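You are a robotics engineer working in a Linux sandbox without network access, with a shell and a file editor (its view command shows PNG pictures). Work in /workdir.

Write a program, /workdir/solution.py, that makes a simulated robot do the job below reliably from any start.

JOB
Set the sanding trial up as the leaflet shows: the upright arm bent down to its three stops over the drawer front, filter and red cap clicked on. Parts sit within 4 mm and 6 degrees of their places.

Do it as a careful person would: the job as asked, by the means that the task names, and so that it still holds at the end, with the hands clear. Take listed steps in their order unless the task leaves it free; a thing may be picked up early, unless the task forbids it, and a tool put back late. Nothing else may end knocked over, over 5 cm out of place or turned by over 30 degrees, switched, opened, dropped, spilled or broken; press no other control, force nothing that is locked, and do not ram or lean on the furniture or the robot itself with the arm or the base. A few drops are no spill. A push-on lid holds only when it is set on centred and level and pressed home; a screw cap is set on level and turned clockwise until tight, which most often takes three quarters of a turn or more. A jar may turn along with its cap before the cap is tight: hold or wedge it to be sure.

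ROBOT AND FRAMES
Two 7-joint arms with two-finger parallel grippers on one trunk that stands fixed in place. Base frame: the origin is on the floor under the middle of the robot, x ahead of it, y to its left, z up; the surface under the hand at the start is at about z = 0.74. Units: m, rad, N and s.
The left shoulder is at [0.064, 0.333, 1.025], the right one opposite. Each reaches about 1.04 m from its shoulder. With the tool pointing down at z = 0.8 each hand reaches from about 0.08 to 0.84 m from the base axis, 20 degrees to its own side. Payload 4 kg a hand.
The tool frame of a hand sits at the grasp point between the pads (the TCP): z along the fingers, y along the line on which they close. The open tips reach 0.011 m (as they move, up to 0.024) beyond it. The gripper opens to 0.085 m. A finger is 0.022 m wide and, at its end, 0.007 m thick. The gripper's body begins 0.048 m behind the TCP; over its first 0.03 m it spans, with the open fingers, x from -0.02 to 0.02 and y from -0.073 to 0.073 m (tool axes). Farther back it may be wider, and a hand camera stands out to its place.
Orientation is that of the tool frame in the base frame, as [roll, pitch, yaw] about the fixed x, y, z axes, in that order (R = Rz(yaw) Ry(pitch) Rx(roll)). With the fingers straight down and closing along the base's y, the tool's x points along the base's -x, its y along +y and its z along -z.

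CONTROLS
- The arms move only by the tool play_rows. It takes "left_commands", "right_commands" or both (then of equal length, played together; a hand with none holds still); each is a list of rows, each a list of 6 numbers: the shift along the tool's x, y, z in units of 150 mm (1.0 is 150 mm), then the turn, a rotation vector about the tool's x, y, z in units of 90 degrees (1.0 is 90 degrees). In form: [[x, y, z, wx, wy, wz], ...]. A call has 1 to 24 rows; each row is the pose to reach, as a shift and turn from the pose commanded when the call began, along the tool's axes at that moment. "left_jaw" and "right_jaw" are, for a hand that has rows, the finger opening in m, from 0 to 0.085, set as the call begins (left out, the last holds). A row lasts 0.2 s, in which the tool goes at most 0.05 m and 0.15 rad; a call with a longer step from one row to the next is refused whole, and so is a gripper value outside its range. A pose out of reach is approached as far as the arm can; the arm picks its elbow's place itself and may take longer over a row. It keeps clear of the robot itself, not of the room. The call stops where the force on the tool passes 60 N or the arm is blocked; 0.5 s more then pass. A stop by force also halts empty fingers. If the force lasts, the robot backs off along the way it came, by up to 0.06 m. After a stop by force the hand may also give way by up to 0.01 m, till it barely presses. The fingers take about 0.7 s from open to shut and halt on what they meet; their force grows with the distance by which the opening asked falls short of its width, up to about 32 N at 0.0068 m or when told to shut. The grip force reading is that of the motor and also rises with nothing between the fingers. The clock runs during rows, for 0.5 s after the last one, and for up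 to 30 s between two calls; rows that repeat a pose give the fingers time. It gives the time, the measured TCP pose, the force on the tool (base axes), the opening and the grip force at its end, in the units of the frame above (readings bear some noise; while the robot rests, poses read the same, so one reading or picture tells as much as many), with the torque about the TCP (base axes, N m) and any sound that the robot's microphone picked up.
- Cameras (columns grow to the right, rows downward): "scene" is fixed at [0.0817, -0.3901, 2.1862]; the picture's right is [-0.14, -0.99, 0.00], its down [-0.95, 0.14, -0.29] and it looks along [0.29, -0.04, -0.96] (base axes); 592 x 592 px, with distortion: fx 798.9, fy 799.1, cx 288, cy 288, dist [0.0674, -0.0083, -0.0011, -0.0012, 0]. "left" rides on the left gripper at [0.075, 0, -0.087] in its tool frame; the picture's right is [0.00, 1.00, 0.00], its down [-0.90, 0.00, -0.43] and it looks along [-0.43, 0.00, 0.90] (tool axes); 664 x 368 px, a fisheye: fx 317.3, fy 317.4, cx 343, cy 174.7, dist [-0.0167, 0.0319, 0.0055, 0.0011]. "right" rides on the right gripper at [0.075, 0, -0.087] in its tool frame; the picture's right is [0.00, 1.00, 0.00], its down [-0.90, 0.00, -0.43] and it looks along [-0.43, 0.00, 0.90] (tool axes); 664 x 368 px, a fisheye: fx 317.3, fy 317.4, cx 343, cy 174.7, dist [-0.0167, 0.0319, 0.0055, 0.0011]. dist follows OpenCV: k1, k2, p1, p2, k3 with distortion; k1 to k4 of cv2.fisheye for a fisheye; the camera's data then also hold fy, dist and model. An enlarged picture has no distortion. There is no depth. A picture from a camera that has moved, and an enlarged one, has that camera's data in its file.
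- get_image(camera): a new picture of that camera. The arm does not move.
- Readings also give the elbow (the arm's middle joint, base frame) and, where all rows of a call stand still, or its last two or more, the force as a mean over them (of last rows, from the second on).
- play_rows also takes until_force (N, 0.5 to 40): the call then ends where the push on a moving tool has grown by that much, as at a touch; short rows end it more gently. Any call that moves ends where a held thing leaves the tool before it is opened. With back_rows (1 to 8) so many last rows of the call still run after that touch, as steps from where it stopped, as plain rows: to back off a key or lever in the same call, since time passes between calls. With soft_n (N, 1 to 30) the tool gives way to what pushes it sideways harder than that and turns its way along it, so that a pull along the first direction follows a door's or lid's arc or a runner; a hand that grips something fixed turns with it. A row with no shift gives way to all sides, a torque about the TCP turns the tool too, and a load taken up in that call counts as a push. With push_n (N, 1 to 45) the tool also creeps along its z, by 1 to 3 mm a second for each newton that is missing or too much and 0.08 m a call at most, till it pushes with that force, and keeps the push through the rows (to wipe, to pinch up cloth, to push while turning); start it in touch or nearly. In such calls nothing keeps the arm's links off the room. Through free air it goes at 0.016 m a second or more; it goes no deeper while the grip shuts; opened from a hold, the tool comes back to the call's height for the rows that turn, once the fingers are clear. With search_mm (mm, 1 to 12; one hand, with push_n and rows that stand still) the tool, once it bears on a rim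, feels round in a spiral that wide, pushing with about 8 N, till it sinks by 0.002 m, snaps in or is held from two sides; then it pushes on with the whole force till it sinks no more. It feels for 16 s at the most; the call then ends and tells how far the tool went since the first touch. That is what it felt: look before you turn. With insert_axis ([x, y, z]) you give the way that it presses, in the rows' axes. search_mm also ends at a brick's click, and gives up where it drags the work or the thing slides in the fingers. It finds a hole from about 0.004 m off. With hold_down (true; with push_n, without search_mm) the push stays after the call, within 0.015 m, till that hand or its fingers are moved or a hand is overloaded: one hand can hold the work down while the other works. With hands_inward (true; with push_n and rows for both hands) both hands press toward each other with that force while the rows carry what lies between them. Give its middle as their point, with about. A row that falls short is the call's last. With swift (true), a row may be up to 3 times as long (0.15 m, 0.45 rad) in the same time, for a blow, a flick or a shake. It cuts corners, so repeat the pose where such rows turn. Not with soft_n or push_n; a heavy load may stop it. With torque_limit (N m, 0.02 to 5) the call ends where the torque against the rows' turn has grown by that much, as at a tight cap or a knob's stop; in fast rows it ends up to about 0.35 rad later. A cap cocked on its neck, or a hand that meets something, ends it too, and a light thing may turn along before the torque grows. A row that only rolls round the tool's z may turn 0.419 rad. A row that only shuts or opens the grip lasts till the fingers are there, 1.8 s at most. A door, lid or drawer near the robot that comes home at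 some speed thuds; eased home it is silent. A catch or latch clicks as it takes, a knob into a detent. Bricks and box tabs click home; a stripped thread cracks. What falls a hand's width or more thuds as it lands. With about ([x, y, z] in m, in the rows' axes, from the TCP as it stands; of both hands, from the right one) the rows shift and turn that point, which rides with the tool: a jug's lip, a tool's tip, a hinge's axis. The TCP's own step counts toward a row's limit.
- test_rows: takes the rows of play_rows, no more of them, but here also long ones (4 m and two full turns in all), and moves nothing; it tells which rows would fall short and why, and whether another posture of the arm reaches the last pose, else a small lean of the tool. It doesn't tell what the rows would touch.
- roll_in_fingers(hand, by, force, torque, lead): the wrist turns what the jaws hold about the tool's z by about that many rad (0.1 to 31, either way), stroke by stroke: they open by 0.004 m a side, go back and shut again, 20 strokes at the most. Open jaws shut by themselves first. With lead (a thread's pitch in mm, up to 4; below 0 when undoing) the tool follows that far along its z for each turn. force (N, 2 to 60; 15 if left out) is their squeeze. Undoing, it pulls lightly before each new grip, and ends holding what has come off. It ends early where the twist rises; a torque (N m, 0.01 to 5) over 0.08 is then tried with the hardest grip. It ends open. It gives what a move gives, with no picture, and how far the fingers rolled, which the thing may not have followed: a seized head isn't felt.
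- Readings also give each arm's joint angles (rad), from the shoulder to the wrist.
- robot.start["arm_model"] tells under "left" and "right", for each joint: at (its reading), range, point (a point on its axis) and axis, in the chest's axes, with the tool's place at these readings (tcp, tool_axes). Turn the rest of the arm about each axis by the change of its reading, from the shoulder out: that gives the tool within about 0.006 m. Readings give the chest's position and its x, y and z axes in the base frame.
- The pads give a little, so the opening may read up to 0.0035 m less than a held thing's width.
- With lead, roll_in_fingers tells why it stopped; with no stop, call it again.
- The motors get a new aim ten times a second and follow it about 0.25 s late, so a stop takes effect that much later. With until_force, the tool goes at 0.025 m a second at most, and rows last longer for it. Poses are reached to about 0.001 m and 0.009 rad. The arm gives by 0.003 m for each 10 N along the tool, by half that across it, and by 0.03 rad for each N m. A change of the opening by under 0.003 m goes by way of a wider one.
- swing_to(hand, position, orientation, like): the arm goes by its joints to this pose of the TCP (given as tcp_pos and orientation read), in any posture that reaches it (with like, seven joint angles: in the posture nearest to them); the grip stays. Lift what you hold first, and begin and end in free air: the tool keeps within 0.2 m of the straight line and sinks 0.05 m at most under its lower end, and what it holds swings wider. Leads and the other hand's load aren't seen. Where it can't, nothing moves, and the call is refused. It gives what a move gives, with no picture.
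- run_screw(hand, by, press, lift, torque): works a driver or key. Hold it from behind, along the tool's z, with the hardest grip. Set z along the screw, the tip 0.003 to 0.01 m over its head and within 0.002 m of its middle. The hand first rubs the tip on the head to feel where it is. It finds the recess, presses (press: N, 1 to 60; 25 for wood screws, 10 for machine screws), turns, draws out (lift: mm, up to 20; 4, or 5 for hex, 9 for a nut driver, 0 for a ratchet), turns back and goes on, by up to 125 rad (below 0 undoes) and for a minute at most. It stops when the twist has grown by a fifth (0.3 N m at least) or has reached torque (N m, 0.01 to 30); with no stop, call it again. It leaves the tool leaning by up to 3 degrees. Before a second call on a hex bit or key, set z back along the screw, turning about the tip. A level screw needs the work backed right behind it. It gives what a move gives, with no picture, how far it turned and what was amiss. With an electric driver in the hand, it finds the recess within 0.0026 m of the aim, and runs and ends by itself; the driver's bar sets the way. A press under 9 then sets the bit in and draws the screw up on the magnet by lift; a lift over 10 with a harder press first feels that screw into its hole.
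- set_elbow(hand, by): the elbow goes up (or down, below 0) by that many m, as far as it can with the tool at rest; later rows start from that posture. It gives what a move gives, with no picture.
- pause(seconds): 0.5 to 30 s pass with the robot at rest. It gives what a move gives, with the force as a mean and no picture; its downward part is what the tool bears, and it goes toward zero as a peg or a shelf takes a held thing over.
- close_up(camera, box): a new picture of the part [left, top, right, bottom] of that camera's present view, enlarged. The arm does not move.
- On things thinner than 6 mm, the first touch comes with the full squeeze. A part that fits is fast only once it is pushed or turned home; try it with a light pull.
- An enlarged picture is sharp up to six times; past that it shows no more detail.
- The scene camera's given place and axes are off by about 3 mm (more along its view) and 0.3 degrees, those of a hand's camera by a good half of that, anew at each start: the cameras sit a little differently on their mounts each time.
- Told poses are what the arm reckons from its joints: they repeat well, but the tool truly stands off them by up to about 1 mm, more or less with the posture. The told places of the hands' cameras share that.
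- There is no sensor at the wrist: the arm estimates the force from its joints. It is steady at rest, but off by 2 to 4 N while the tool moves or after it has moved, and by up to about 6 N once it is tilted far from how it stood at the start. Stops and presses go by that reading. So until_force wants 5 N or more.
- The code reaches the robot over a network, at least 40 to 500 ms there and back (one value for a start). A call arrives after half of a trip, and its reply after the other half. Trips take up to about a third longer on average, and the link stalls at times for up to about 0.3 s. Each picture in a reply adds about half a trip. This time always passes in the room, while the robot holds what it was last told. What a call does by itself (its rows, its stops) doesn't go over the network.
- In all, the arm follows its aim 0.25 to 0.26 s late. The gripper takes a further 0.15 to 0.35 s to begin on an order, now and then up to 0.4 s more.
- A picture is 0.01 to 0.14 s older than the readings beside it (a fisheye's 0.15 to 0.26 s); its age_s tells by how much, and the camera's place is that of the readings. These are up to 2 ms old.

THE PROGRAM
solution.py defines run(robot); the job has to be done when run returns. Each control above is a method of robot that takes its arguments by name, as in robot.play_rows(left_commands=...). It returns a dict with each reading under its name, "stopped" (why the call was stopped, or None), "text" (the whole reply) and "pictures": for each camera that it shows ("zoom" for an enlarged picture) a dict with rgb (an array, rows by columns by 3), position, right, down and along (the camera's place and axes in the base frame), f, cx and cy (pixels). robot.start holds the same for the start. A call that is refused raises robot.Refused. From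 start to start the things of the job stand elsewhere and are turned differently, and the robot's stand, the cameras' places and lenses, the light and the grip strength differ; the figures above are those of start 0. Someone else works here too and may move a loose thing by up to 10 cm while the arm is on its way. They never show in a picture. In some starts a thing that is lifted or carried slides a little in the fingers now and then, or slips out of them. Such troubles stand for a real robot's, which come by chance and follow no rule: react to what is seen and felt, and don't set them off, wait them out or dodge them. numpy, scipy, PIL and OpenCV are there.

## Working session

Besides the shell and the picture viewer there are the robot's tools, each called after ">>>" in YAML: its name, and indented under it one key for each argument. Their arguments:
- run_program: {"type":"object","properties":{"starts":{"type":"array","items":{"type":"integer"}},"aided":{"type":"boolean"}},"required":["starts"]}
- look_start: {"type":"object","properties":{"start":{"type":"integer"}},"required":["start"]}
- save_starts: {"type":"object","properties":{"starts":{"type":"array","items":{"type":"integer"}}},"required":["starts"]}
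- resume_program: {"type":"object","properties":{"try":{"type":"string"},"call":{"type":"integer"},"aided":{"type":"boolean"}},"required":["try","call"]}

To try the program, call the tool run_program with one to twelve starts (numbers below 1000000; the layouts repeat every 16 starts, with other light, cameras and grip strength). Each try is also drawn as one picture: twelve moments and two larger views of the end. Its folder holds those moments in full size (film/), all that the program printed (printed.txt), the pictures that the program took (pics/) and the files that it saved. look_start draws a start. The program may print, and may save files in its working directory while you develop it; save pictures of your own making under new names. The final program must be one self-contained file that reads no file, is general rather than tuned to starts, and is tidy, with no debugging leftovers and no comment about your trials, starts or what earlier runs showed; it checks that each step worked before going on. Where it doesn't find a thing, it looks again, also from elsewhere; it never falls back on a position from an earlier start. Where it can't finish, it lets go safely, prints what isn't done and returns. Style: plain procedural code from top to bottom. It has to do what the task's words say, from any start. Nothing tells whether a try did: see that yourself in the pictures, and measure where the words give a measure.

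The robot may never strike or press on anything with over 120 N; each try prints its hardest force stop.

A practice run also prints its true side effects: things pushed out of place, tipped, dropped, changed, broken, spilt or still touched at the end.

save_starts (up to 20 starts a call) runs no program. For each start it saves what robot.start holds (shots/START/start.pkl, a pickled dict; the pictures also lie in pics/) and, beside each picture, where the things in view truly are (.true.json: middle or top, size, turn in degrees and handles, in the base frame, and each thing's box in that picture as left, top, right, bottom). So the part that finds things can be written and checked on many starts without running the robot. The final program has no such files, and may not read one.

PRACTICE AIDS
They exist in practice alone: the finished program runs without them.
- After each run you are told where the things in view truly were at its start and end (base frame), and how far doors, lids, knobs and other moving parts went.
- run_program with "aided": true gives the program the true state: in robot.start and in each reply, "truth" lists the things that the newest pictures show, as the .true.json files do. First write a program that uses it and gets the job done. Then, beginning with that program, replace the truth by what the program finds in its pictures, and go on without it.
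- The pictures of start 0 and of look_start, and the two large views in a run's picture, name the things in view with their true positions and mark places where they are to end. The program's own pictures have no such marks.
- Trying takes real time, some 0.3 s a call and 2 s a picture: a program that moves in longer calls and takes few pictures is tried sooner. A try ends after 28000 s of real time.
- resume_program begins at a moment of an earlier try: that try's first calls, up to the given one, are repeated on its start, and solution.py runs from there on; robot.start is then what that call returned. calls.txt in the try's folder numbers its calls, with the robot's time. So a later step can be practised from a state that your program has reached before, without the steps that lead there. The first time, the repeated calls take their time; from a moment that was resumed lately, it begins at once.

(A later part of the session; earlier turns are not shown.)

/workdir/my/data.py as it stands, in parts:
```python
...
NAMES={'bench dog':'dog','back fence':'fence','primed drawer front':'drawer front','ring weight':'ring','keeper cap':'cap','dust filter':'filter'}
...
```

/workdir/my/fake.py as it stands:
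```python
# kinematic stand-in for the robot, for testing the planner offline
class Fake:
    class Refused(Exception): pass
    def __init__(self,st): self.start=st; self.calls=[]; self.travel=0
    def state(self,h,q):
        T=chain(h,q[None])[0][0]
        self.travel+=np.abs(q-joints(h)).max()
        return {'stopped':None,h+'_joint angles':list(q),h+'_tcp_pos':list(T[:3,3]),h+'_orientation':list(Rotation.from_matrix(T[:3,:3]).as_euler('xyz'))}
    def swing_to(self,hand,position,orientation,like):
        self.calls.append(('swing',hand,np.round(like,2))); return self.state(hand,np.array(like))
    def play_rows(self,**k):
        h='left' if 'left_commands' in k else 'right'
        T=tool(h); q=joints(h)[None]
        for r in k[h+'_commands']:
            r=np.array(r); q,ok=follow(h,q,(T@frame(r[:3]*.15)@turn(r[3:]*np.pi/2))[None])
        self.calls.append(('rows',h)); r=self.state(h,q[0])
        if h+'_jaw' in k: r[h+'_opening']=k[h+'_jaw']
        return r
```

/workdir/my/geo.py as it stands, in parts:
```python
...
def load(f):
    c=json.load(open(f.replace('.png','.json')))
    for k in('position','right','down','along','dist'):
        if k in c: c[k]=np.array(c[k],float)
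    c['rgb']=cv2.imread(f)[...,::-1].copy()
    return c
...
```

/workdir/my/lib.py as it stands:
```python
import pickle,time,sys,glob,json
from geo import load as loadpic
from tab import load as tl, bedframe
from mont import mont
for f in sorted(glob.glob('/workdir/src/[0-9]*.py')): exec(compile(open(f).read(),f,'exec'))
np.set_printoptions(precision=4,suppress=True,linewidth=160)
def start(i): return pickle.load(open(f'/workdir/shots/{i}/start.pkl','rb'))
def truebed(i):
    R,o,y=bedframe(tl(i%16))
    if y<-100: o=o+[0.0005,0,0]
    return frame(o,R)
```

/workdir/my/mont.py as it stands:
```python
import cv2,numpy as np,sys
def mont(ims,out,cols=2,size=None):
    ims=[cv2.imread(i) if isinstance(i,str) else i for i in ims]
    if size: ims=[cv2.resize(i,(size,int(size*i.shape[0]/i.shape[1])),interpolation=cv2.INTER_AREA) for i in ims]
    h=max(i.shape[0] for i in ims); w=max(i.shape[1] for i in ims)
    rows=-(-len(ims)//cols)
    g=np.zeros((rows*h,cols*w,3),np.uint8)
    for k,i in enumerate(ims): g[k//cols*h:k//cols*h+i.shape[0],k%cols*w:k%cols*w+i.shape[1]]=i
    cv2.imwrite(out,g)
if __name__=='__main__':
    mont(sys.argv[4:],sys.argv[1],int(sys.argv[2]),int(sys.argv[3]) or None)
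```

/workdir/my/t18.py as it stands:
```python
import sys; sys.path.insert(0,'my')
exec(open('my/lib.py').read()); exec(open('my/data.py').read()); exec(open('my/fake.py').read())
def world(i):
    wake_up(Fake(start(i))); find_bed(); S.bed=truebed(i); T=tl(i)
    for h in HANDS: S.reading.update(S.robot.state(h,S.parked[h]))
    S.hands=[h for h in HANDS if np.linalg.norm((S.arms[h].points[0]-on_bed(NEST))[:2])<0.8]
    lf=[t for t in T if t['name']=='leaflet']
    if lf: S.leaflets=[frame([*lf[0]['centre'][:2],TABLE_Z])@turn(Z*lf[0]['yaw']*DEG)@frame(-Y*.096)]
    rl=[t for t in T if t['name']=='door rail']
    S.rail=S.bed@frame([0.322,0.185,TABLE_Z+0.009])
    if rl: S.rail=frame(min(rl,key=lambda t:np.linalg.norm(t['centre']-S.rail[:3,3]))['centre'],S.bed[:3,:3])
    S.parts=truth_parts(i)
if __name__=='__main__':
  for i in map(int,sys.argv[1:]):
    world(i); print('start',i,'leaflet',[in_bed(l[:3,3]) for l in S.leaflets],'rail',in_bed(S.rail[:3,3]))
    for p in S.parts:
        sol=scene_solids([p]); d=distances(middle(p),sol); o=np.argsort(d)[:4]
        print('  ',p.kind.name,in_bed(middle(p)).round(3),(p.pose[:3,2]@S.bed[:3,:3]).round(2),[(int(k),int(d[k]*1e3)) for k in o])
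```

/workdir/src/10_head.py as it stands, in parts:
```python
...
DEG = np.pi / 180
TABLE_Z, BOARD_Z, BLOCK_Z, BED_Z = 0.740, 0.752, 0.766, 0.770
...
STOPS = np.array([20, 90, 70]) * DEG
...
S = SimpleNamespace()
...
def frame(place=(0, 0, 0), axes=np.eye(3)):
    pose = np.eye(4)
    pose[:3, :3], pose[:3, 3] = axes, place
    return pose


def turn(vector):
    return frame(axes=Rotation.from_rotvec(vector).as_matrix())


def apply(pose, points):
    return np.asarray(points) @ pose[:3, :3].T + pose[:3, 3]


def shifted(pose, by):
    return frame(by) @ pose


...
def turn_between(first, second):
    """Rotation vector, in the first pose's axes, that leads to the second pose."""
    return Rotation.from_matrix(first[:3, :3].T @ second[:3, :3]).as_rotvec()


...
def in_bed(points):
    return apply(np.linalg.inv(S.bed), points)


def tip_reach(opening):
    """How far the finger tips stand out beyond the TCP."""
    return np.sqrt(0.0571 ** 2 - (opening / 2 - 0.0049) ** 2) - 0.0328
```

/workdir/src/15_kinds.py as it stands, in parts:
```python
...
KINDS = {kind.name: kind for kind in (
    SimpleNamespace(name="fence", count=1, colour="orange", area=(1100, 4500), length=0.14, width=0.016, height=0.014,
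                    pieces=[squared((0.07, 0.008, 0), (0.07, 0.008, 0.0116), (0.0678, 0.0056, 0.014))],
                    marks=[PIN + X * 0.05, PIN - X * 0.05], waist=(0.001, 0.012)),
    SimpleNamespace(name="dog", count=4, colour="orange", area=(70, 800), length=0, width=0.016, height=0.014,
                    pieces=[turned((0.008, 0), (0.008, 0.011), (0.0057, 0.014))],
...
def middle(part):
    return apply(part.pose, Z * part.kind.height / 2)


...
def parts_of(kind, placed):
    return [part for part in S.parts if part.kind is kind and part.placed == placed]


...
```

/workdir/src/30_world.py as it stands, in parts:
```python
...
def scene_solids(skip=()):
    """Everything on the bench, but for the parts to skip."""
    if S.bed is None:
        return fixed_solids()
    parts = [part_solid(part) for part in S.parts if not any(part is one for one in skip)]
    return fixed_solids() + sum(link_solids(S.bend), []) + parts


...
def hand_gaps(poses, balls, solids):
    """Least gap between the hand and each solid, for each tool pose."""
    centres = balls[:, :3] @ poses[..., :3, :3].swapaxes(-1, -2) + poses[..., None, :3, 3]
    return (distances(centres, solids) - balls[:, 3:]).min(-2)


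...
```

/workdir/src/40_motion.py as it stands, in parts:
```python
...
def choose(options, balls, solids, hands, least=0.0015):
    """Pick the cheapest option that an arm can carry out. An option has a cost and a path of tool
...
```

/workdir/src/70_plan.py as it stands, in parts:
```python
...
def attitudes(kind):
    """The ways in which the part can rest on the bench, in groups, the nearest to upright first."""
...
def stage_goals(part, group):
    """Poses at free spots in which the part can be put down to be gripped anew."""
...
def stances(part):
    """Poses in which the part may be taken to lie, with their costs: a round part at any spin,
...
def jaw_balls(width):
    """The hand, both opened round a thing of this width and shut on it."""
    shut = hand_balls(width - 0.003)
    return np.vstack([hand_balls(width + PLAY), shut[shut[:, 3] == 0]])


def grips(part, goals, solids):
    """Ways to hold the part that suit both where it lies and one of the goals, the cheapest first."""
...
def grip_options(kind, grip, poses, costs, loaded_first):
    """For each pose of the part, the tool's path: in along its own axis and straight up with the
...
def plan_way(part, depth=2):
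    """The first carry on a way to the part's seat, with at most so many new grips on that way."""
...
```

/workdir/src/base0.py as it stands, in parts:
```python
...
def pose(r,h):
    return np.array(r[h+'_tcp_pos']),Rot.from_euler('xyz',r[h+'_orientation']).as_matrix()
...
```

>>> run_program:
  starts: [1,7,9,10,12,13,14,15]
  aided: true

```text
start 1: the program ran to its end; ended at 334 s after 105 calls; force stops 0; side effects: none; picture: runs/010_start1/film.png
truly, at the start (base frame, m): bench dog middle [0.413, -0.234, 0.754], turned 21.0 degrees; bench dog middle [0.628, -0.309, 0.754], turned 172.0 degrees; bench dog middle [0.577, -0.256, 0.754], turned -163.0 degrees; bench dog middle [0.728, -0.075, 0.748], turned -74.0 degrees; back fence middle [0.619, 0.409, 0.748], turned 7.0 degrees; primed drawer front middle [0.562, 0.252, 0.761], turned 177.0 degrees; ring weight middle [0.566, -0.205, 0.758], turned 79.0 degrees; ring weight middle [0.471, -0.341, 0.746], turned 157.0 degrees; keeper cap middle [0.688, -0.217, 0.761], turned -90.0 degrees; dust filter middle [0.678, -0.167, 0.777], turned -90.0 degrees; sander head middle [0.551, -0.104, 1.117], turned to -0.0 degrees (shut 0.0, open 70.0); forearm link middle [0.639, -0.102, 1.015], turned to -0.0 degrees (shut 0.0, open 90.0); upper arm link middle [0.601, -0.102, 0.874], turned to -0.0 degrees (shut 0.0, open 20.0); trial bed middle [0.58, 0.02, 0.788], turned -90.0 degrees; trial arm kit board middle [0.58, 0.045, 0.753], turned -90.0 degrees; leaflet middle [0.879, 0.095, 0.873], turned -84.0 degrees
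truly, at the end (base frame, m): bench dog middle [0.413, -0.234, 0.754], turned 21.0 degrees; bench dog middle [0.628, -0.309, 0.754], turned 172.0 degrees; bench dog middle [0.577, -0.256, 0.754], turned -163.0 degrees; bench dog middle [0.728, -0.075, 0.748], turned -74.0 degrees; back fence middle [0.619, 0.409, 0.748], turned 7.0 degrees; primed drawer front middle [0.562, 0.252, 0.761], turned 177.0 degrees; ring weight middle [0.566, -0.205, 0.758], turned 79.0 degrees; ring weight middle [0.471, -0.341, 0.746], turned 157.0 degrees; keeper cap middle [0.688, -0.217, 0.761], turned -90.0 degrees; dust filter middle [0.678, -0.167, 0.777], turned -90.0 degrees
truly, parts that move: sander head turns from 0 (shut) to 70 (open) degrees: -0 at the start, -0 to -0 on the way, -0 at the end; forearm link turns from 0 (shut) to 90 (open) degrees: -0 at the start, -0 to -0 on the way, -0 at the end; upper arm link turns from 0 (shut) to 20 (open) degrees: -0 at the start, -0 to -0 on the way, -0 at the end

start 7: the program ran to its end; ended at 216 s after 84 calls; force stops 0; side effects: none; picture: runs/010_start7/film.png
truly, at the start (base frame, m): bench dog middle [0.478, -0.683, 0.754], turned -33.0 degrees; bench dog middle [0.35, -0.402, 0.754], turned -96.0 degrees; bench dog middle [0.221, -0.664, 0.754], turned 57.0 degrees; bench dog middle [0.489, -0.76, 0.754], turned 161.0 degrees; back fence middle [0.776, -0.231, 0.754], turned -25.0 degrees; primed drawer front middle [0.647, -0.315, 0.761], turned -45.0 degrees; ring weight middle [0.235, -0.516, 0.746], turned 69.0 degrees; ring weight middle [0.297, -0.429, 0.746], turned 21.0 degrees; keeper cap middle [0.404, -0.711, 0.761], turned -135.0 degrees; dust filter middle [0.432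, -0.668, 0.777], turned -135.0 degrees; forearm link middle [0.45, -0.594, 1.015], turned to -0.0 degrees (shut 0.0, open 90.0); sander head middle [0.386, -0.534, 1.117], turned to -0.0 degrees (shut 0.0, open 70.0); door rail middle [0.344, -0.879, 0.749], turned -45.0 degrees; upper arm link middle [0.423, -0.568, 0.874], turned to -0.0 degrees (shut 0.0, open 20.0); door rail middle [0.398, -0.825, 0.749], turned -45.0 degrees; plain stile middle [0.319, -0.961, 0.749], turned -45.0 degrees
truly, at the end (base frame, m): bench dog middle [0.478, -0.683, 0.754], turned -33.0 degrees; bench dog middle [0.35, -0.402, 0.754], turned -96.0 degrees; bench dog middle [0.221, -0.664, 0.754], turned 57.0 degrees; bench dog middle [0.489, -0.76, 0.754], turned 161.0 degrees; back fence middle [0.776, -0.231, 0.754], turned -25.0 degrees; primed drawer front middle [0.647, -0.315, 0.761], turned -45.0 degrees; ring weight middle [0.235, -0.516, 0.746], turned 69.0 degrees; ring weight middle [0.297, -0.429, 0.746], turned 21.0 degrees; keeper cap middle [0.404, -0.711, 0.761], turned -135.0 degrees; dust filter middle [0.432, -0.668, 0.777], turned -135.0 degrees; sander head middle [0.386, -0.534, 1.117], turned to -0.0 degrees (shut 0.0, open 70.0); forearm link middle [0.45, -0.594, 1.015], turned to -0.0 degrees (shut 0.0, open 90.0); upper arm link middle [0.423, -0.568, 0.874], turned to -0.0 degrees (shut 0.0, open 20.0)
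truly, parts that move: forearm link turns from 0 (shut) to 90 (open) degrees: -0 at the start, -0 to -0 on the way, -0 at the end; sander head turns from 0 (shut) to 70 (open) degrees: -0 at the start, -0 to -0 on the way, -0 at the end; upper arm link turns from 0 (shut) to 20 (open) degrees: -0 at the start, -0 to -0 on the way, -0 at the end

start 9: the program ran to its end; ended at 192 s after 77 calls; force stops 0; side effects: none; picture: runs/010_start9/film.png
truly, at the start (base frame, m): bench dog middle [0.646, 0.476, 0.748], turned -89.0 degrees; bench dog middle [0.624, 0.335, 0.754], turned -32.0 degrees; bench dog middle [0.269, 0.264, 0.754], turned -48.0 degrees; bench dog middle [0.481, 0.351, 0.766], turned -108.0 degrees; back fence middle [0.328, 0.861, 0.763], turned 21.0 degrees; primed drawer front middle [0.43, 0.785, 0.761], turned 0.0 degrees; ring weight middle [0.428, 0.205, 0.746], turned -44.0 degrees; ring weight middle [0.455, 0.286, 0.746], turned 165.0 degrees; keeper cap middle [0.526, 0.326, 0.761], turned 126.0 degrees; dust filter middle [0.528, 0.383, 0.777], turned -90.0 degrees; sander head middle [0.401, 0.445, 1.117], turned to -0.0 degrees (shut 0.0, open 70.0); forearm link middle [0.489, 0.448, 1.015], turned to -0.0 degrees (shut 0.0, open 90.0); upper arm link middle [0.451, 0.448, 0.874], turned to -0.0 degrees (shut 0.0, open 20.0); trial bed middle [0.43, 0.57, 0.788], turned -90.0 degrees; trial arm kit board middle [0.43, 0.595, 0.753], turned -90.0 degrees; drilled hinge stile middle [0.655, 0.02, 0.749], turned 0.0 degrees
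truly, at the end (base frame, m): bench dog middle [0.646, 0.476, 0.748], turned -89.0 degrees; bench dog middle [0.624, 0.335, 0.754], turned -32.0 degrees; bench dog middle [0.269, 0.264, 0.754], turned -48.0 degrees; bench dog middle [0.481, 0.351, 0.766], turned -108.0 degrees; back fence middle [0.328, 0.861, 0.763], turned 21.0 degrees; primed drawer front middle [0.43, 0.785, 0.761], turned 0.0 degrees; ring weight middle [0.428, 0.205, 0.746], turned -44.0 degrees; ring weight middle [0.455, 0.286, 0.746], turned 165.0 degrees; keeper cap middle [0.526, 0.326, 0.761], turned 126.0 degrees; dust filter middle [0.528, 0.383, 0.777], turned -90.0 degrees; sander head middle [0.401, 0.445, 1.117], turned to -0.0 degrees (shut 0.0, open 70.0); forearm link middle [0.489, 0.448, 1.015], turned to -0.0 degrees (shut 0.0, open 90.0)
truly, parts that move: sander head turns from 0 (shut) to 70 (open) degrees: -0 at the start, -0 to -0 on the way, -0 at the end; forearm link turns from 0 (shut) to 90 (open) degrees: -0 at the start, -0 to -0 on the way, -0 at the end; upper arm link turns from 0 (shut) to 20 (open) degrees: -0 at the start, -0 to -0 on the way, -0 at the end

start 10: the program ran to its end; ended at 269 s after 102 calls; force stops 0; side effects: none; picture: runs/010_start10/film.png
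truly, at the start (base frame, m): bench dog middle [0.272, -0.327, 0.754], turned 68.0 degrees; bench dog middle [0.589, -0.214, 0.754], turned 56.0 degrees; bench dog middle [0.568, -0.165, 0.754], turned 175.0 degrees; bench dog middle [0.287, -0.137, 0.754], turned -41.0 degrees; back fence middle [0.332, 0.346, 0.748], turned 16.0 degrees; primed drawer front middle [0.43, 0.185, 0.761], turned 0.0 degrees; ring weight middle [0.269, -0.203, 0.746], turned -121.0 degrees; ring weight middle [0.453, -0.399, 0.746], turned 156.0 degrees; keeper cap middle [0.531, -0.31, 0.749], turned 12.0 degrees; dust filter middle [0.528, -0.217, 0.777], turned -90.0 degrees; sander head middle [0.401, -0.154, 1.117], turned to -0.0 degrees (shut 0.0, open 70.0); forearm link middle [0.489, -0.152, 1.015], turned to -0.0 degrees (shut 0.0, open 90.0); upper arm link middle [0.451, -0.152, 0.874], turned to -0.0 degrees (shut 0.0, open 20.0); door rail middle [0.615, -0.352, 0.749], turned 0.0 degrees; door rail middle [0.615, -0.428, 0.749], turned 0.0 degrees; trial bed middle [0.43, -0.03, 0.788], turned -90.0 degrees
truly, at the end (base frame, m): bench dog middle [0.272, -0.327, 0.754], turned 68.0 degrees; bench dog middle [0.589, -0.214, 0.754], turned 56.0 degrees; bench dog middle [0.568, -0.165, 0.754], turned 175.0 degrees; bench dog middle [0.287, -0.137, 0.754], turned -41.0 degrees; back fence middle [0.332, 0.346, 0.748], turned 16.0 degrees; primed drawer front middle [0.43, 0.185, 0.761], turned 0.0 degrees; ring weight middle [0.269, -0.203, 0.746], turned -121.0 degrees; ring weight middle [0.453, -0.399, 0.746], turned 156.0 degrees; keeper cap middle [0.531, -0.31, 0.749], turned 12.0 degrees; dust filter middle [0.528, -0.217, 0.777], turned -90.0 degrees
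truly, parts that move: sander head turns from 0 (shut) to 70 (open) degrees: -0 at the start, -0 to -0 on the way, -0 at the end; forearm link turns from 0 (shut) to 90 (open) degrees: -0 at the start, -0 to -0 on the way, -0 at the end; upper arm link turns from 0 (shut) to 20 (open) degrees: -0 at the start, -0 to -0 on the way, -0 at the end

start 12: the program ran to its end; ended at 288 s after 107 calls; force stops 0; side effects: none; picture: runs/010_start12/film.png
truly, at the start (base frame, m): bench dog middle [0.555, -0.324, 0.754], turned 67.0 degrees; bench dog middle [0.315, -0.137, 0.754], turned 92.0 degrees; bench dog middle [0.352, -0.124, 0.766], turned 47.0 degrees; bench dog middle [0.338, -0.206, 0.751], turned 148.0 degrees; back fence middle [0.412, 0.381, 0.754], turned -156.0 degrees; primed drawer front middle [0.48, 0.235, 0.761], turned 0.0 degrees; ring weight middle [0.65, -0.184, 0.746], turned -110.0 degrees; ring weight middle [0.457, -0.309, 0.746], turned -97.0 degrees; keeper cap middle [0.588, -0.217, 0.761], turned -90.0 degrees; dust filter middle [0.578, -0.167, 0.777], turned -90.0 degrees; sander head middle [0.451, -0.104, 1.117], turned to -0.0 degrees (shut 0.0, open 70.0); forearm link middle [0.539, -0.102, 1.015], turned to -0.0 degrees (shut 0.0, open 90.0); upper arm link middle [0.501, -0.102, 0.874], turned to -0.0 degrees (shut 0.0, open 20.0); door rail middle [0.665, -0.378, 0.749], turned 0.0 degrees; door rail middle [0.667, -0.313, 0.749], turned -2.0 degrees; plain stile middle [0.705, -0.454, 0.749], turned 0.0 degrees
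truly, at the end (base frame, m): bench dog middle [0.555, -0.324, 0.754], turned 67.0 degrees; bench dog middle [0.315, -0.137, 0.754], turned 92.0 degrees; bench dog middle [0.352, -0.124, 0.766], turned 47.0 degrees; bench dog middle [0.338, -0.206, 0.751], turned 148.0 degrees; back fence middle [0.412, 0.381, 0.754], turned -156.0 degrees; primed drawer front middle [0.48, 0.235, 0.761], turned 0.0 degrees; ring weight middle [0.65, -0.184, 0.746], turned -110.0 degrees; ring weight middle [0.457, -0.309, 0.746], turned -97.0 degrees; keeper cap middle [0.588, -0.217, 0.761], turned -90.0 degrees; dust filter middle [0.578, -0.167, 0.777], turned -90.0 degrees
truly, parts that move: sander head turns from 0 (shut) to 70 (open) degrees: -0 at the start, -0 to -0 on the way, -0 at the end; forearm link turns from 0 (shut) to 90 (open) degrees: -0 at the start, -0 to -0 on the way, -0 at the end; upper arm link turns from 0 (shut) to 20 (open) degrees: -0 at the start, -0 to -0 on the way, -0 at the end

start 13: the program ran to its end; ended at 284 s after 104 calls; force stops 0; side effects: none; picture: runs/010_start13/film.png
truly, at the start (base frame, m): bench dog middle [0.506, -0.063, 0.766], turned -5.0 degrees; bench dog middle [0.449, -0.212, 0.766], turned 83.0 degrees; bench dog middle [0.231, -0.144, 0.754], turned -1.0 degrees; bench dog middle [0.463, -0.26, 0.748], turned -15.0 degrees; back fence middle [0.38, 0.31, 0.767], turned 0.0 degrees; primed drawer front middle [0.38, 0.235, 0.761], turned 0.0 degrees; ring weight middle [0.21, -0.023, 0.746], turned 37.0 degrees; ring weight middle [0.331, -0.284, 0.746], turned 37.0 degrees; keeper cap middle [0.482, -0.229, 0.761], turned 90.0 degrees; dust filter middle [0.478, -0.167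, 0.777], turned -90.0 degrees; forearm link middle [0.439, -0.102, 1.015], turned to -0.0 degrees (shut 0.0, open 90.0); sander head middle [0.351, -0.104, 1.117], turned to -0.0 degrees (shut 0.0, open 70.0); upper arm link middle [0.401, -0.102, 0.874], turned to -0.0 degrees (shut 0.0, open 20.0); door rail middle [0.54, -0.296, 0.749], turned 4.0 degrees; door rail middle [0.565, -0.378, 0.749], turned 0.0 degrees; trial bed middle [0.38, 0.02, 0.788], turned -90.0 degrees
truly, at the end (base frame, m): bench dog middle [0.506, -0.063, 0.766], turned -5.0 degrees; bench dog middle [0.449, -0.212, 0.766], turned 83.0 degrees; bench dog middle [0.231, -0.144, 0.754], turned -1.0 degrees; bench dog middle [0.463, -0.26, 0.748], turned -15.0 degrees; back fence middle [0.38, 0.31, 0.767], turned 0.0 degrees; primed drawer front middle [0.38, 0.235, 0.761], turned 0.0 degrees; ring weight middle [0.21, -0.023, 0.746], turned 37.0 degrees; ring weight middle [0.331, -0.284, 0.746], turned 37.0 degrees; keeper cap middle [0.482, -0.229, 0.761], turned 90.0 degrees; dust filter middle [0.478, -0.167, 0.777], turned -90.0 degrees
truly, parts that move: forearm link turns from 0 (shut) to 90 (open) degrees: -0 at the start, -0 to -0 on the way, -0 at the end; sander head turns from 0 (shut) to 70 (open) degrees: -0 at the start, -0 to -0 on the way, -0 at the end; upper arm link turns from 0 (shut) to 20 (open) degrees: -0 at the start, -0 to -0 on the way, -0 at the end

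start 14: the program ran to its end; ended at 242 s after 81 calls; force stops 0; side effects: none; picture: runs/010_start14/film.png
truly, at the start (base frame, m): bench dog middle [0.632, -0.563, 0.752], turned 130.0 degrees; bench dog middle [0.312, -0.595, 0.754], turned -117.0 degrees; bench dog middle [0.372, -0.689, 0.754], turned -139.0 degrees; bench dog middle [0.312, -0.669, 0.754], turned 94.0 degrees; back fence middle [0.823, -0.201, 0.754], turned -76.0 degrees; primed drawer front middle [0.682, -0.279, 0.761], turned -45.0 degrees; ring weight middle [0.305, -0.432, 0.746], turned -61.0 degrees; ring weight middle [0.369, -0.617, 0.758], turned -144.0 degrees; keeper cap middle [0.439, -0.701, 0.761], turned 75.0 degrees; dust filter middle [0.467, -0.633, 0.777], turned -135.0 degrees; sander head middle [0.422, -0.499, 1.117], turned to -0.0 degrees (shut 0.0, open 70.0); forearm link middle [0.485, -0.559, 1.015], turned to -0.0 degrees (shut 0.0, open 90.0); upper arm link middle [0.459, -0.533, 0.874], turned to -0.0 degrees (shut 0.0, open 20.0); trial bed middle [0.53, -0.431, 0.788], turned -135.0 degrees; trial arm kit board middle [0.548, -0.414, 0.753], turned -135.0 degrees
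truly, at the end (base frame, m): bench dog middle [0.632, -0.563, 0.752], turned 130.0 degrees; bench dog middle [0.312, -0.595, 0.754], turned -117.0 degrees; bench dog middle [0.372, -0.689, 0.754], turned -139.0 degrees; bench dog middle [0.312, -0.669, 0.754], turned 94.0 degrees; back fence middle [0.823, -0.201, 0.754], turned -76.0 degrees; primed drawer front middle [0.682, -0.279, 0.761], turned -45.0 degrees; ring weight middle [0.305, -0.432, 0.746], turned -61.0 degrees; ring weight middle [0.369, -0.617, 0.758], turned -144.0 degrees; keeper cap middle [0.439, -0.701, 0.761], turned 75.0 degrees; dust filter middle [0.467, -0.633, 0.777], turned -135.0 degrees; sander head middle [0.422, -0.499, 1.117], turned to -0.0 degrees (shut 0.0, open 70.0); forearm link middle [0.485, -0.559, 1.015], turned to -0.0 degrees (shut 0.0, open 90.0); upper arm link middle [0.459, -0.533, 0.874], turned to -0.0 degrees (shut 0.0, open 20.0)
truly, parts that move: sander head turns from 0 (shut) to 70 (open) degrees: -0 at the start, -0 to -0 on the way, -0 at the end; forearm link turns from 0 (shut) to 90 (open) degrees: -0 at the start, -0 to -0 on the way, -0 at the end; upper arm link turns from 0 (shut) to 20 (open) degrees: -0 at the start, -0 to -0 on the way, -0 at the end

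start 15: the program ran to its end; ended at 270 s after 96 calls; force stops 0; side effects: none; picture: runs/010_start15/film.png
truly, at the start (base frame, m): bench dog middle [0.605, -0.257, 0.748], turned 116.0 degrees; bench dog middle [0.485, -0.293, 0.754], turned -109.0 degrees; bench dog middle [0.625, -0.153, 0.754], turned 160.0 degrees; bench dog middle [0.308, -0.038, 0.754], turned 16.0 degrees; back fence middle [0.372, 0.293, 0.76], turned 95.0 degrees; primed drawer front middle [0.48, 0.235, 0.761], turned 0.0 degrees; ring weight middle [0.711, -0.159, 0.746], turned 125.0 degrees; ring weight middle [0.407, -0.287, 0.746], turned -8.0 degrees; keeper cap middle [0.571, -0.21, 0.761], turned 56.0 degrees; dust filter middle [0.578, -0.167, 0.777], turned -90.0 degrees; forearm link middle [0.539, -0.102, 1.015], turned to -0.0 degrees (shut 0.0, open 90.0); upper arm link middle [0.501, -0.102, 0.874], turned to -0.0 degrees (shut 0.0, open 20.0); sander head middle [0.451, -0.104, 1.117], turned to -0.0 degrees (shut 0.0, open 70.0); trial bed middle [0.48, 0.02, 0.788], turned -90.0 degrees; trial arm kit board middle [0.48, 0.045, 0.753], turned -90.0 degrees; leaflet middle [0.777, 0.117, 0.873], turned -77.0 degrees
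truly, at the end (base frame, m): bench dog middle [0.605, -0.257, 0.748], turned 116.0 degrees; bench dog middle [0.485, -0.293, 0.754], turned -109.0 degrees; bench dog middle [0.625, -0.153, 0.754], turned 160.0 degrees; bench dog middle [0.308, -0.038, 0.754], turned 16.0 degrees; back fence middle [0.372, 0.293, 0.76], turned 95.0 degrees; primed drawer front middle [0.48, 0.235, 0.761], turned 0.0 degrees; ring weight middle [0.711, -0.159, 0.746], turned 125.0 degrees; ring weight middle [0.407, -0.287, 0.746], turned -8.0 degrees; keeper cap middle [0.571, -0.21, 0.761], turned 56.0 degrees; dust filter middle [0.578, -0.167, 0.777], turned -90.0 degrees
truly, parts that move: forearm link turns from 0 (shut) to 90 (open) degrees: -0 at the start, -0 to -0 on the way, -0 at the end; upper arm link turns from 0 (shut) to 20 (open) degrees: -0 at the start, -0 to -0 on the way, -0 at the end; sander head turns from 0 (shut) to 70 (open) degrees: -0 at the start, -0 to -0 on the way, -0 at the end
```

```bash
cd /workdir; cat > my/cmp.py <<'E'
import sys; sys.path.insert(0,'my')
exec(open('my/lib.py').read()); exec(open('my/data.py').read())
for d in sys.argv[1:]:
    D=pickle.load(open(d+'/state.pkl','rb')); S.bed=D['bed']; i=int(d.split('start')[-1])%16
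    tb=truebed(i); print(d,D['hands'],'bed err',((S.bed[:3,3]-tb[:3,3])*1e3).round(1),'leaf',[(in_bed(l[:3,3])[:2].round(3),round(np.degrees(turn_between(S.bed,l)[2]))) for l in D['leaflets']],'rail',in_bed(D['rail'][:3,3])[:2].round(3))
    for t in D['truth'].values():
        if t['name']=='leaflet': print('    true leaflet',in_bed((frame([*t['centre'][:2],TABLE_Z])@turn(Z*t['yaw']*DEG)@frame(-Y*.096))[:3,3])[:2].round(3),t['yaw']-round(np.degrees(turn_between(np.eye(4),S.bed)[2])))
    o=''
    for t in tl(i):
        if t['name'] not in NAMES: continue
        k=KINDS[NAMES[t['name']]]; c=apply(np.linalg.inv(tb),t['centre'])
        ps=[(in_bed(apply(p,Z*(0 if n in('dog','fence') else k.height/2)))-c,p) for n,p,_ in D['parts'] if n==k.name]
        if not ps: o+=f' {k.name}:NONE'; continue
        e,p=min(ps,key=lambda a:np.linalg.norm(a[0])); tilt=np.degrees(np.arccos(np.clip(p[2,2],-1,1)))
        o+=f" {k.name[:3]}{(e*1e3).round().astype(int)}"+(f"t{tilt:.0f}/{t['tilt']}" if tilt>1 or t['tilt'] else '')
    print('   ',o)
E
python3 my/cmp.py runs/010_start*; grep -h -e MISSING -e Trace -e REFUSED runs/010_start*/log.txt; grep -h FIT runs/010_start1/log.txt; tail -qn1 runs/010_start*/log.txt
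```

```text
runs/010_start1 ['right', 'left'] bed err [ 0.1 -0.1  0. ] leaf [(array([-0.062,  0.204]), 6)] rail [0.32  0.183]
    true leaflet [-0.065  0.204] 6.0
     dog[ 0 -1  0] dog[0 0 0] dog[ 1 -1  0] dog[0 0 0]t89/90 fen[0 0 0]t90/90 dra[0 0 0] rin[0 0 0] rin[0 0 0] cap[0 0 0] fil[0 0 0]
runs/010_start10 ['right', 'left'] bed err [0.4 0.2 0. ] leaf [(array([-0.051,  0.208]), -2)] rail [0.318 0.178]
    true leaflet [-0.053  0.208] -2.0
     dog[-1  0 -1] dog[0 0 0] dog[1 0 0] dog[ 0  0 -1] fen[1 1 0]t87/90 dra[0 0 0] rin[0 0 0] rin[ 1 -1  0] cap[1 0 1]t90/89 fil[0 0 0]
runs/010_start12 ['right', 'left'] bed err [0.5 0.5 0. ] leaf [(array([0.003, 0.219]), -2)] rail [0.331 0.186]
    true leaflet [0.005 0.217] -2.0
     dog[1 0 0] dog[-1  0  0] dog[0 0 0] dog[0 1 0]t111/112 fen[0 1 0] dra[0 1 1] rin[1 0 0] rin[1 0 0] cap[1 0 1] fil[1 0 0]
runs/010_start13 ['right', 'left'] bed err [0.  0.3 0. ] leaf [(array([-0.021,  0.229]), -10)] rail [0.312 0.161]
    true leaflet [-0.021  0.227] -10.0
     dog[1 0 0] dog[1 1 0] dog[ 1  0 -1] dog[1 1 0]t94/90 fen[0 0 1] dra[ 1 -1  0] rin[1 1 0] rin[1 1 0] cap[0 0 0] fil[ 0  0 -1]
runs/010_start14 ['right'] bed err [0.9 1.  0. ] leaf [(array([-0.077,  0.182]), -5)] rail [0.322 0.188]
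    true leaflet [-0.073  0.179] -5.0
     dog[-1  2  1]t119/119 dog[ 1  3 -1] dog[ 0  3 -1] dog[2 3 0] fen[ 0 -1  1]t134/135 dra[-1  0  0] rin[ 1  1 -2] rin[ 0  2 -1] cap[0 3 0] fil[0 3 0]
runs/010_start15 ['right', 'left'] bed err [ 0.6 -0.4  0. ] leaf [(array([-0.074,  0.206]), 13)] rail [0.32  0.185]
    true leaflet [-0.076  0.203] 13.0
     dog[ 1  0 -1]t90/90 dog[ 1  0 -1] dog[1 0 0] dog[0 1 0] fen[1 0 0]t9/8 dra[1 0 1] rin[1 1 0] rin[ 1  0 -1] cap[ 1  0 -1] fil[1 0 0]
runs/010_start7 ['right'] bed err [-1.1  0.6  0. ] leaf [(array([-0.047,  0.217]), 7)] rail [0.32  0.183]
    true leaflet [-0.044  0.218] 7.0
     dog[0 0 0] dog[0 1 1] dog[0 0 0] dog[-1  0  0] fen[1 0 0] dra[0 0 1] rin[-1  0  0] rin[0 0 1] cap[0 0 0] fil[0 0 0]
runs/010_start9 ['left'] bed err [-0.2  0.4  0. ] leaf [(array([-0.042,  0.213]), 11)] rail [0.32  0.184]
    true leaflet [-0.039  0.213] 11.0
     dog[0 0 0]t90/90 dog[ 1 -1  0] dog[0 0 0] dog[ 0 -1  0] fen[0 0 0]t11/11 dra[0 0 0] rin[0 0 0] rin[0 0 0] cap[0 0 0] fil[0 0 0]
[  357|  325] MISSING {}
[  339|  261] MISSING {}
[  345|  278] MISSING {}
[  327|  275] MISSING {}
[  281|  232] MISSING {}
[  318|  258] MISSING {}
[  268|  207] MISSING {}
[  242|  181] MISSING {}
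[  222|  205] FIT ring 2 [ 0.3576 -0.1132  0.754 ] -> [ 0.3608 -0.1094  0.7456] [0. 0. 1.] score 0.88 lead 0.27 cpu 0.9
[  245|  226] FIT dog 2 [0.3297 0.0471 0.7594] -> [0.3291 0.0477 0.7611] [0. 0. 1.] score 1.00 lead 0.50 cpu 1.2
[  254|  233] FIT dog 2 [ 0.2766 -0.0035  0.7586] -> [ 0.2765 -0.0037  0.7614] [0. 0. 1.] score 1.07 lead 0.43 cpu 1.2
[  265|  242] FIT dog 2 [ 0.2539 -0.1677  0.7587] -> [ 0.2538 -0.1677  0.7609] [0. 0. 1.] score 1.01 lead 0.45 cpu 1.0
[  277|  251] FIT cap 2 [0.2371 0.1082 0.7597] -> [0.2369 0.1076 0.761 ] [0. 0. 1.] score 0.92 lead 0.21 cpu 1.1
[  288|  260] FIT ring 2 [ 0.2252 -0.0142  0.7593] -> [ 0.2252 -0.0145  0.7583] [0. 0. 1.] score 0.88 lead 0.28 cpu 0.9
[  298|  269] FIT filter 2 [0.1873 0.0992 0.799 ] -> [0.1872 0.0977 0.7768] [0. 0. 1.] score 0.68 lead 0.21 cpu 1.2
[  322|  296] FIT dog 2 [0.0935 0.1552 0.7471] -> [0.0933 0.1547 0.7477] [-0.27  0.96  0.01] score 0.99 lead 0.46 cpu 0.9
[  347|  319] FIT drawer front 2 [-0.2306 -0.0183  0.7675] -> [-0.2317 -0.0184  0.7607] [-0. -0.  1.] score 0.85 lead 0.85 cpu 0.1
[  357|  325] FIT fence 2 [-0.3819  0.0401  0.7498] -> [-0.3822  0.0403  0.7484] [0.99 0.13 0.01] score 1.11 lead 0.34 cpu 1.2
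[  365|  333] end
[  347|  269] end
[  353|  288] end
[  336|  283] end
[  291|  241] end
[  328|  270] end
[  278|  216] end
[  251|  191] end
```

```bash
cd /workdir
cat > my/t19.py <<'E'
import sys; sys.path.insert(0,'my')
exec(open('my/t18.py').read().split("if __name__")[0])
def measured(i):
    world(i); f=glob.glob(f'runs/*_start{i}/state.pkl')
    if f:
        D=pickle.load(open(sorted(f)[0],'rb')); S.bed,S.leaflets,S.rail=D['bed'],D['leaflets'],D['rail']
        S.parts=[SimpleNamespace(kind=KINDS[n],pose=p,placed=False,in_hand=None) for n,p,_ in D['parts']]
tl_=lambda p:np.degrees(np.arccos(np.clip(-p[2,2],-1,1)))
if __name__=='__main__':
  for i in map(int,sys.argv[1:]):
    measured(i); print('start',i,S.hands,len(S.parts))
    for k in KINDS.values():
        if k.name=='filter': S.bend=STOPS.copy()
        for part in sorted(parts_of(k,False),key=lambda p:p.pose[2,2]):
            o=f'   {k.name} tilt {np.degrees(np.arccos(np.clip(part.pose[2,2],-1,1))):.0f}:'
            while not part.placed:
                t0=time.time(); c=plan_way(part)
                if c is None: o+=' NO WAY'; break
                tip=apply(np.linalg.inv(c.grip.in_hand),Z*tip_reach(c.grip.width))*1e3
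                o+=f" [{c.hand[0]} {tl_(c.pick.path[2]):.0f}>{tl_(c.put.path[2]):.0f} tip{tip.round().astype(int)} c{c.total:.1f} {time.time()-t0:.0f}s]"
                part.pose=c.put.pose; part.placed=c.final
                if c.final and k.name=='drawer front': part.pose=shifted(part.pose,-Z*.005)
            if os.environ.get('ALL') or 'NO WAY' in o or 'tilt 0' not in o or any(float(c)>6.6 for c in re.findall(r' c([\d.]+)',o)): print(o,flush=True)
E
export OMP_NUM_THREADS=1 OPENBLAS_NUM_THREADS=1; (timeout 550 python3 my/t19.py 1 7 9 10 > /tmp/a.txt 2>&1 &  timeout 550 python3 my/t19.py 12 13 14 15 > /tmp/b.txt 2>&1; wait); cut -c1-200 /tmp/a.txt /tmp/b.txt
```

```text
start 1 ['left', 'right'] 10
   fence tilt 90: [l 30>60 tip[8 1 6] c6.0 5s] [l 30>60 tip[ 6  0 12] c7.9 1s]
   dog tilt 89: NO WAY
   drawer front tilt 0: [l 0>0 tip[ 0  0 12] c7.4 0s]
start 7 ['right'] 10
start 9 ['left'] 10
   fence tilt 11: [l 11>0 tip[0 0 4] c3.6 0s]
   dog tilt 90: [l 0>0 tip[1 0 6] c2.8 2s] [l 15>75 tip[ 3  0 13] c9.4 0s]
start 10 ['left', 'right'] 10
   fence tilt 87: [l 45>45 tip[-7  4  6] c6.5 2s] [r 60>30 tip[-8  0  8] c7.5 1s]
   cap tilt 90: [r 30>30 tip[-1  0 -1] c8.5 2s] [l 15>90 tip[-1  0 16] c11.9 1s]
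start 12 ['left', 'right'] 10
   fence tilt 1: [l 1>0 tip[0 0 4] c3.4 1s]
   dog tilt 111: [l 6>15 tip[ 1  0 10] c2.9 2s] [l 15>75 tip[ 3  0 13] c11.6 1s]
   dog tilt 0: [r 0>0 tip[-2  0  5] c6.8 1s]
start 13 ['left', 'right'] 10
   fence tilt 1: [l 1>0 tip[0 0 4] c4.1 1s]
   dog tilt 94: NO WAY
start 14 ['right'] 10
   fence tilt 134: NO WAY
   dog tilt 119: [r 13>30 tip[ 1  0 12] c8.0 4s] [r 15>75 tip[ 3  0 13] c10.3 0s]
   dog tilt 0: [r 45>45 tip[-6  0 10] c7.3 1s]
start 15 ['left', 'right'] 10
   fence tilt 9: [l 9>0 tip[0 0 4] c4.4 1s]
   dog tilt 90: NO WAY
```

```bash
cd /workdir && cat > my/pic.py <<'E'
# usage: pic.py out cols size run:call ...   (picture taken at that call number)
import sys,glob,os; sys.path.insert(0,'my')
from mont import mont
def picture(d,n):
    files=sorted(f for f in glob.glob(d+'/pics/*.png') if not os.path.basename(f).startswith('000'))
    calls=[int(l.split()[0]) for l in open(d+'/calls.txt') if 'close_up' in l or 'get_image' in l]
    calls=calls[len(calls)-len(files):]
    return dict(zip(calls,files))[n]
if __name__=='__main__':
    mont([picture('runs/'+a.split(':')[0],int(n)) for a in sys.argv[4:] for n in a.split(':')[1].split(',')],sys.argv[1],int(sys.argv[2]),int(sys.argv[3]) or None)
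E
for s in 1 13 15 14; do grep -B6 -E "FIT (dog|fence)" runs/010_start$s/log.txt | grep -E "close_up|FIT" | grep -B2 -E "FIT (dog|fence)" | grep -B2 -vE "\[0. 0. 1.\]|close_up|--" | cut -c1-150; echo; done
```

```text
[  265|  242] FIT dog 2 [ 0.2539 -0.1677  0.7587] -> [ 0.2538 -0.1677  0.7609] [0. 0. 1.] score 1.01 lead 0.45 cpu 1.0
[  321|  296] #92 close_up right   {'6.46 times; it has an f, cx and cy of its own': ''} 2.0s
[  322|  296] FIT dog 2 [0.0935 0.1552 0.7471] -> [0.0933 0.1547 0.7477] [-0.27  0.96  0.01] score 0.99 lead 0.46 cpu 0.9
--
[  351|  321] #101 close_up left   {'2.29 times; it has an f, cx and cy of its own': ''} 1.8s
[  356|  325] #103 close_up left   {'3.16 times; it has an f, cx and cy of its own': ''} 1.8s
[  357|  325] FIT fence 2 [-0.3819  0.0401  0.7498] -> [-0.3822  0.0403  0.7484] [0.99 0.13 0.01] score 1.11 lead 0.34 cpu 1.2

[  193|  164] #59 close_up right   {'6.08 times; it has an f, cx and cy of its own': ''} 2.1s
[  198|  169] #61 close_up right   {'6.29 times; it has an f, cx and cy of its own': ''} 1.7s
[  199|  169] FIT dog 2 [0.2725 0.0864 0.7494] -> [0.2739 0.0852 0.748 ] [-0.98  0.21 -0.07] score 1.09 lead 0.49 cpu 1.1
--
[  314|  260] #98 close_up right   {'3.15 times; it has an f, cx and cy of its own': ''} 1.6s
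[  326|  275] #101 close_up right   {'2.62 times; it has an f, cx and cy of its own': ''} 1.7s
[  327|  275] FIT fence 2 [-0.2909  0.0004  0.7733] -> [-0.2895 -0.0002  0.7746] [ 0.01 -0.01  1.  ] score 0.95 lead 0.15 cpu 1.0

[  209|  172] #57 close_up right   {'6.33 times; it has an f, cx and cy of its own': ''} 2.2s
[  215|  178] #59 close_up right   {'6.36 times; it has an f, cx and cy of its own': ''} 1.6s
[  217|  178] FIT dog 2 [0.2742 0.1312 0.7518] -> [0.2746 0.1313 0.7473] [-0.44  0.9   0.  ] score 1.04 lead 0.33 cpu 1.2
--
[  303|  243] #89 close_up right   {'2.89 times; it has an f, cx and cy of its own': ''} 2.0s
[  316|  258] #92 close_up right   {'3.29 times; it has an f, cx and cy of its own': ''} 1.6s
[  318|  258] FIT fence 2 [-0.2735 -0.1039  0.7565] -> [-0.2727 -0.1071  0.7673] [-0.13  0.1   0.99] score 0.95 lead 0.23 cpu 1.3

[  231|  188] #67 close_up right   {'6.43 times; it has an f, cx and cy of its own': ''} 1.9s
[  242|  198] #69 close_up right   {'6.44 times; it has an f, cx and cy of its own': ''} 2.6s
[  244|  198] FIT dog 2 [0.0248 0.1619 0.7506] -> [0.0235 0.1607 0.7495] [ 0.41 -0.77 -0.48] score 0.99 lead 0.52 cpu 1.3
--
[  265|  217] #75 close_up right   {'2.58 times; it has an f, cx and cy of its own': ''} 1.6s
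[  279|  232] #78 close_up right   {'3.20 times; it has an f, cx and cy of its own': ''} 1.6s
[  281|  232] FIT fence 2 [-0.3726  0.0468  0.752 ] -> [-0.3739  0.045   0.7497] [-0.61  0.37 -0.7 ] score 1.15 lead 0.22 cpu 1.6
```

```bash
cd /workdir && head -5 runs/010_start1/calls.txt | cut -c1-150; grep -E "close_up|get_image" runs/010_start1/calls.txt | tail -3 | cut -c1-100; grep -E "get_image" runs/010_start1/log.txt runs/010_start13/log.txt runs/010_start15/log.txt runs/010_start14/log.txt| cut -c1-70 | awk '{printf "%s ", $0; if (NR%4==0) print ""}' | sed 's/runs\/010_//g; s/\/log.txt//g; s/get_image//g'
```

```text
1 9.5 s swing_to
2 14.0 s swing_to
3 18.5 s swing_to
4 22.3 s swing_to
5 25.8 s swing_to
101 321.4 s close_up
103 325.3 s close_up
105 333.5 s get_image
start1:[  121|  109] #28  left   {'taken': ' start1:[  142|  130] #34  right   {'taken':  start1:[  158|  146] #39  right   {'taken':  start1:[  162|  149] #41  right   {'taken':  
start1:[  172|  158] #43  right   {'taken':  start1:[  189|  177] #49  left   {'taken': ' start1:[  365|  333] #105  scene   {'taken': start13:[  107|   93] #29  left   {'taken':  
start13:[  128|  113] #36  left   {'taken':  start13:[  135|  119] #39  left   {'taken':  start13:[  139|  122] #41  left   {'taken':  start13:[  144|  125] #43  left   {'taken':  
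start13:[  149|  128] #45  left   {'taken':  start13:[  336|  283] #104  scene   {'taken' start15:[  125|  104] #30  left   {'taken':  start15:[  145|  123] #37  right   {'taken': 
start15:[  154|  131] #40  right   {'taken': start15:[  158|  134] #42  right   {'taken': start15:[  165|  140] #44  right   {'taken': start15:[  169|  143] #46  right   {'taken': 
start15:[  328|  270] #96  scene   {'taken': start14:[   64|   59] #17  right   {'taken': start14:[   70|   62] #19  right   {'taken': start14:[   81|   71] #22  right   {'taken': 
start14:[   86|   74] #24  right   {'taken': start14:[   95|   81] #26  right   {'taken': start14:[   99|   83] #28  right   {'taken': start14:[  291|  241] #81  scene   {'taken': 
```

```bash
cd /workdir && python3 my/pic.py my/a.png 2 600 010_start1:39 010_start13:36 010_start15:40 010_start14:28
```

```text
(no output)
```

View /workdir/my/a.png

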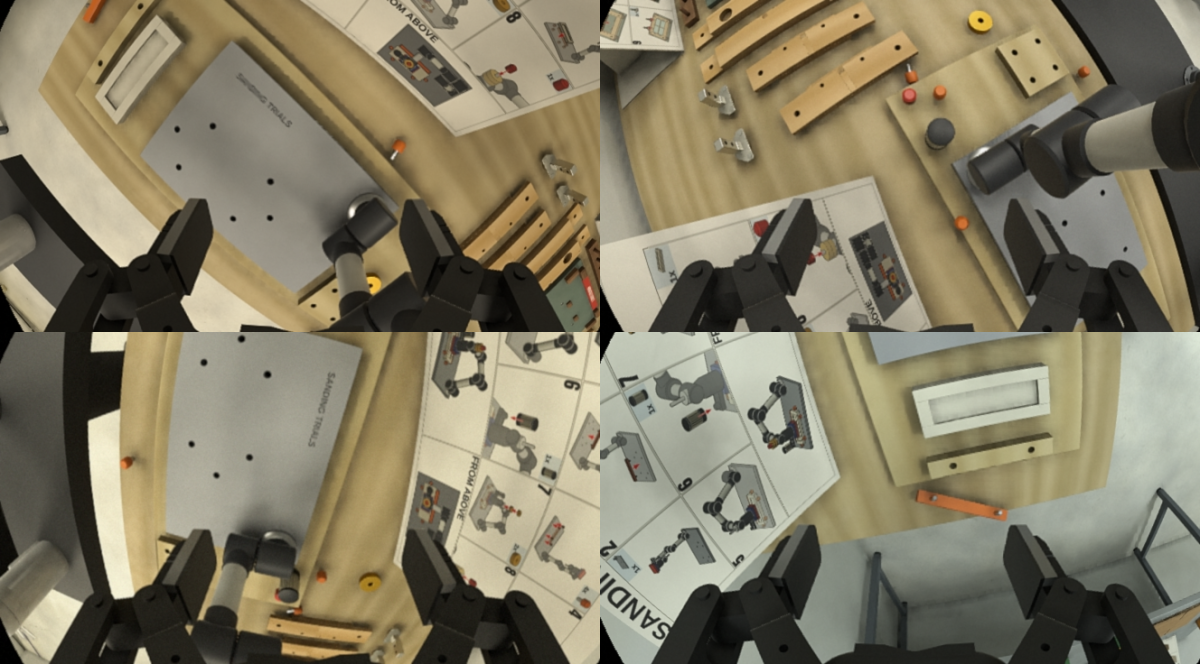

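```bash
cd /workdir && cat > my/t20.py <<'E'
import sys; sys.path.insert(0,'my')
exec(open('my/t19.py').read().split("if __name__")[0])
for i,name in ((1,'dog'),(13,'dog'),(15,'dog'),(14,'fence')):
    measured(i); k=KINDS[name]; part=min(parts_of(k,False),key=lambda p:p.pose[2,2])
    solids=scene_solids([part]); print('start',i,in_bed(middle(part)))
    for gi,group in enumerate(attitudes(k)):
        goals=stage_goals(part,group); G=grips(part,goals,solids); print('  group',gi,'goals',len(goals),'grips',len(G))
        for g in G[:5]:
            balls=jaw_balls(g.width); op=grip_options(k,g,*stances(part),False)
            gaps=hand_gaps(np.array([o.path for o in op]),balls,solids); b=gaps.min((1,2)).argmax()
            pk=[choose(op,balls,solids,[h]) is not None for h in S.hands]
            pt=[choose(grip_options(k,g,goals,0,True),balls,solids,[h]) is not None for h in S.hands]
            print('     total %.1f'%g.total,'tilt %.0f'%tl_(op[b].path[2]),'gaps',(gaps[b].min(1)*1e3).round(1),gaps[b].argmin(1),pk,pt)
E
python3 my/t20.py
```

```text
Traceback (most recent call last):
  File "/workdir/my/t20.py", line 2, in <module>
    exec(open('my/t19.py').read().split("if __name__")[0])
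    ~~~~^^^^^^^^^^^^^^^^^^^^^^^^^^^^^^^^^^^^^^^^^^^^^^^^^^
  File "<string>", line 2
    exec(open('my/t18.py').read().split("
                                        ^
SyntaxError: unterminated string literal (detected at line 2)
```

```bash
cd /workdir && python3 - <<'E'
a=open('my/t18.py').read().split("if __name__")[0]
b=open('my/t19.py').read().split("\n",2)[2].split("if __name__")[0]
open('my/w.py','w').write(a+b)
t=open('my/t20.py').read().split("\n",2)[2]
open('my/t20.py','w').write("exec(open('my/w.py').read())\n"+t)
E
python3 my/t20.py
```

```text
start 1 [0.0933 0.1547 0.7477]
  group 0 goals 192 grips 3
     total -0.0 tilt 15 gaps [10.7 17.3  1.9 17.8  8.6] [13 13  0 13 13] [False, False] [True, True]
     total 2.0 tilt 21 gaps [21.7 20.3  0.  13.3 11.4] [13 13  0 13 13] [False, False] [True, True]
     total 5.3 tilt 29 gaps [34.5  4.2  3.5 16.1 35.1] [11 11  0 11 13] [False, False] [True, True]
  group 1 goals 96 grips 0
start 13 [0.2739 0.0852 0.748 ]
  group 0 goals 192 grips 0
  group 1 goals 96 grips 0
start 15 [0.2746 0.1313 0.7473]
  group 0 goals 192 grips 0
  group 1 goals 96 grips 0
start 14 [-0.3739  0.045   0.7497]
  group 0 goals 192 grips 47
     total 3.4 tilt 45 gaps [94.6 28.2  3.4 28.4 90.9] [0 0 0 0 4] [False] [True]
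     total 3.4 tilt 45 gaps [94.6 28.2  3.4 28.4 90.9] [0 0 0 0 4] [False] [True]
     total 3.4 tilt 45 gaps [56.9 23.7  3.4 28.4 79. ] [11 11  0  0 11] [False] [True]
     total 3.4 tilt 45 gaps [78.9 27.1  3.4 28.4 90.2] [4 4 0 0 4] [False] [True]
     total 3.6 tilt 60 gaps [94.7 21.5  4.  29.  91. ] [0 0 0 0 4] [False] [True]
  group 1 goals 162 grips 0
```

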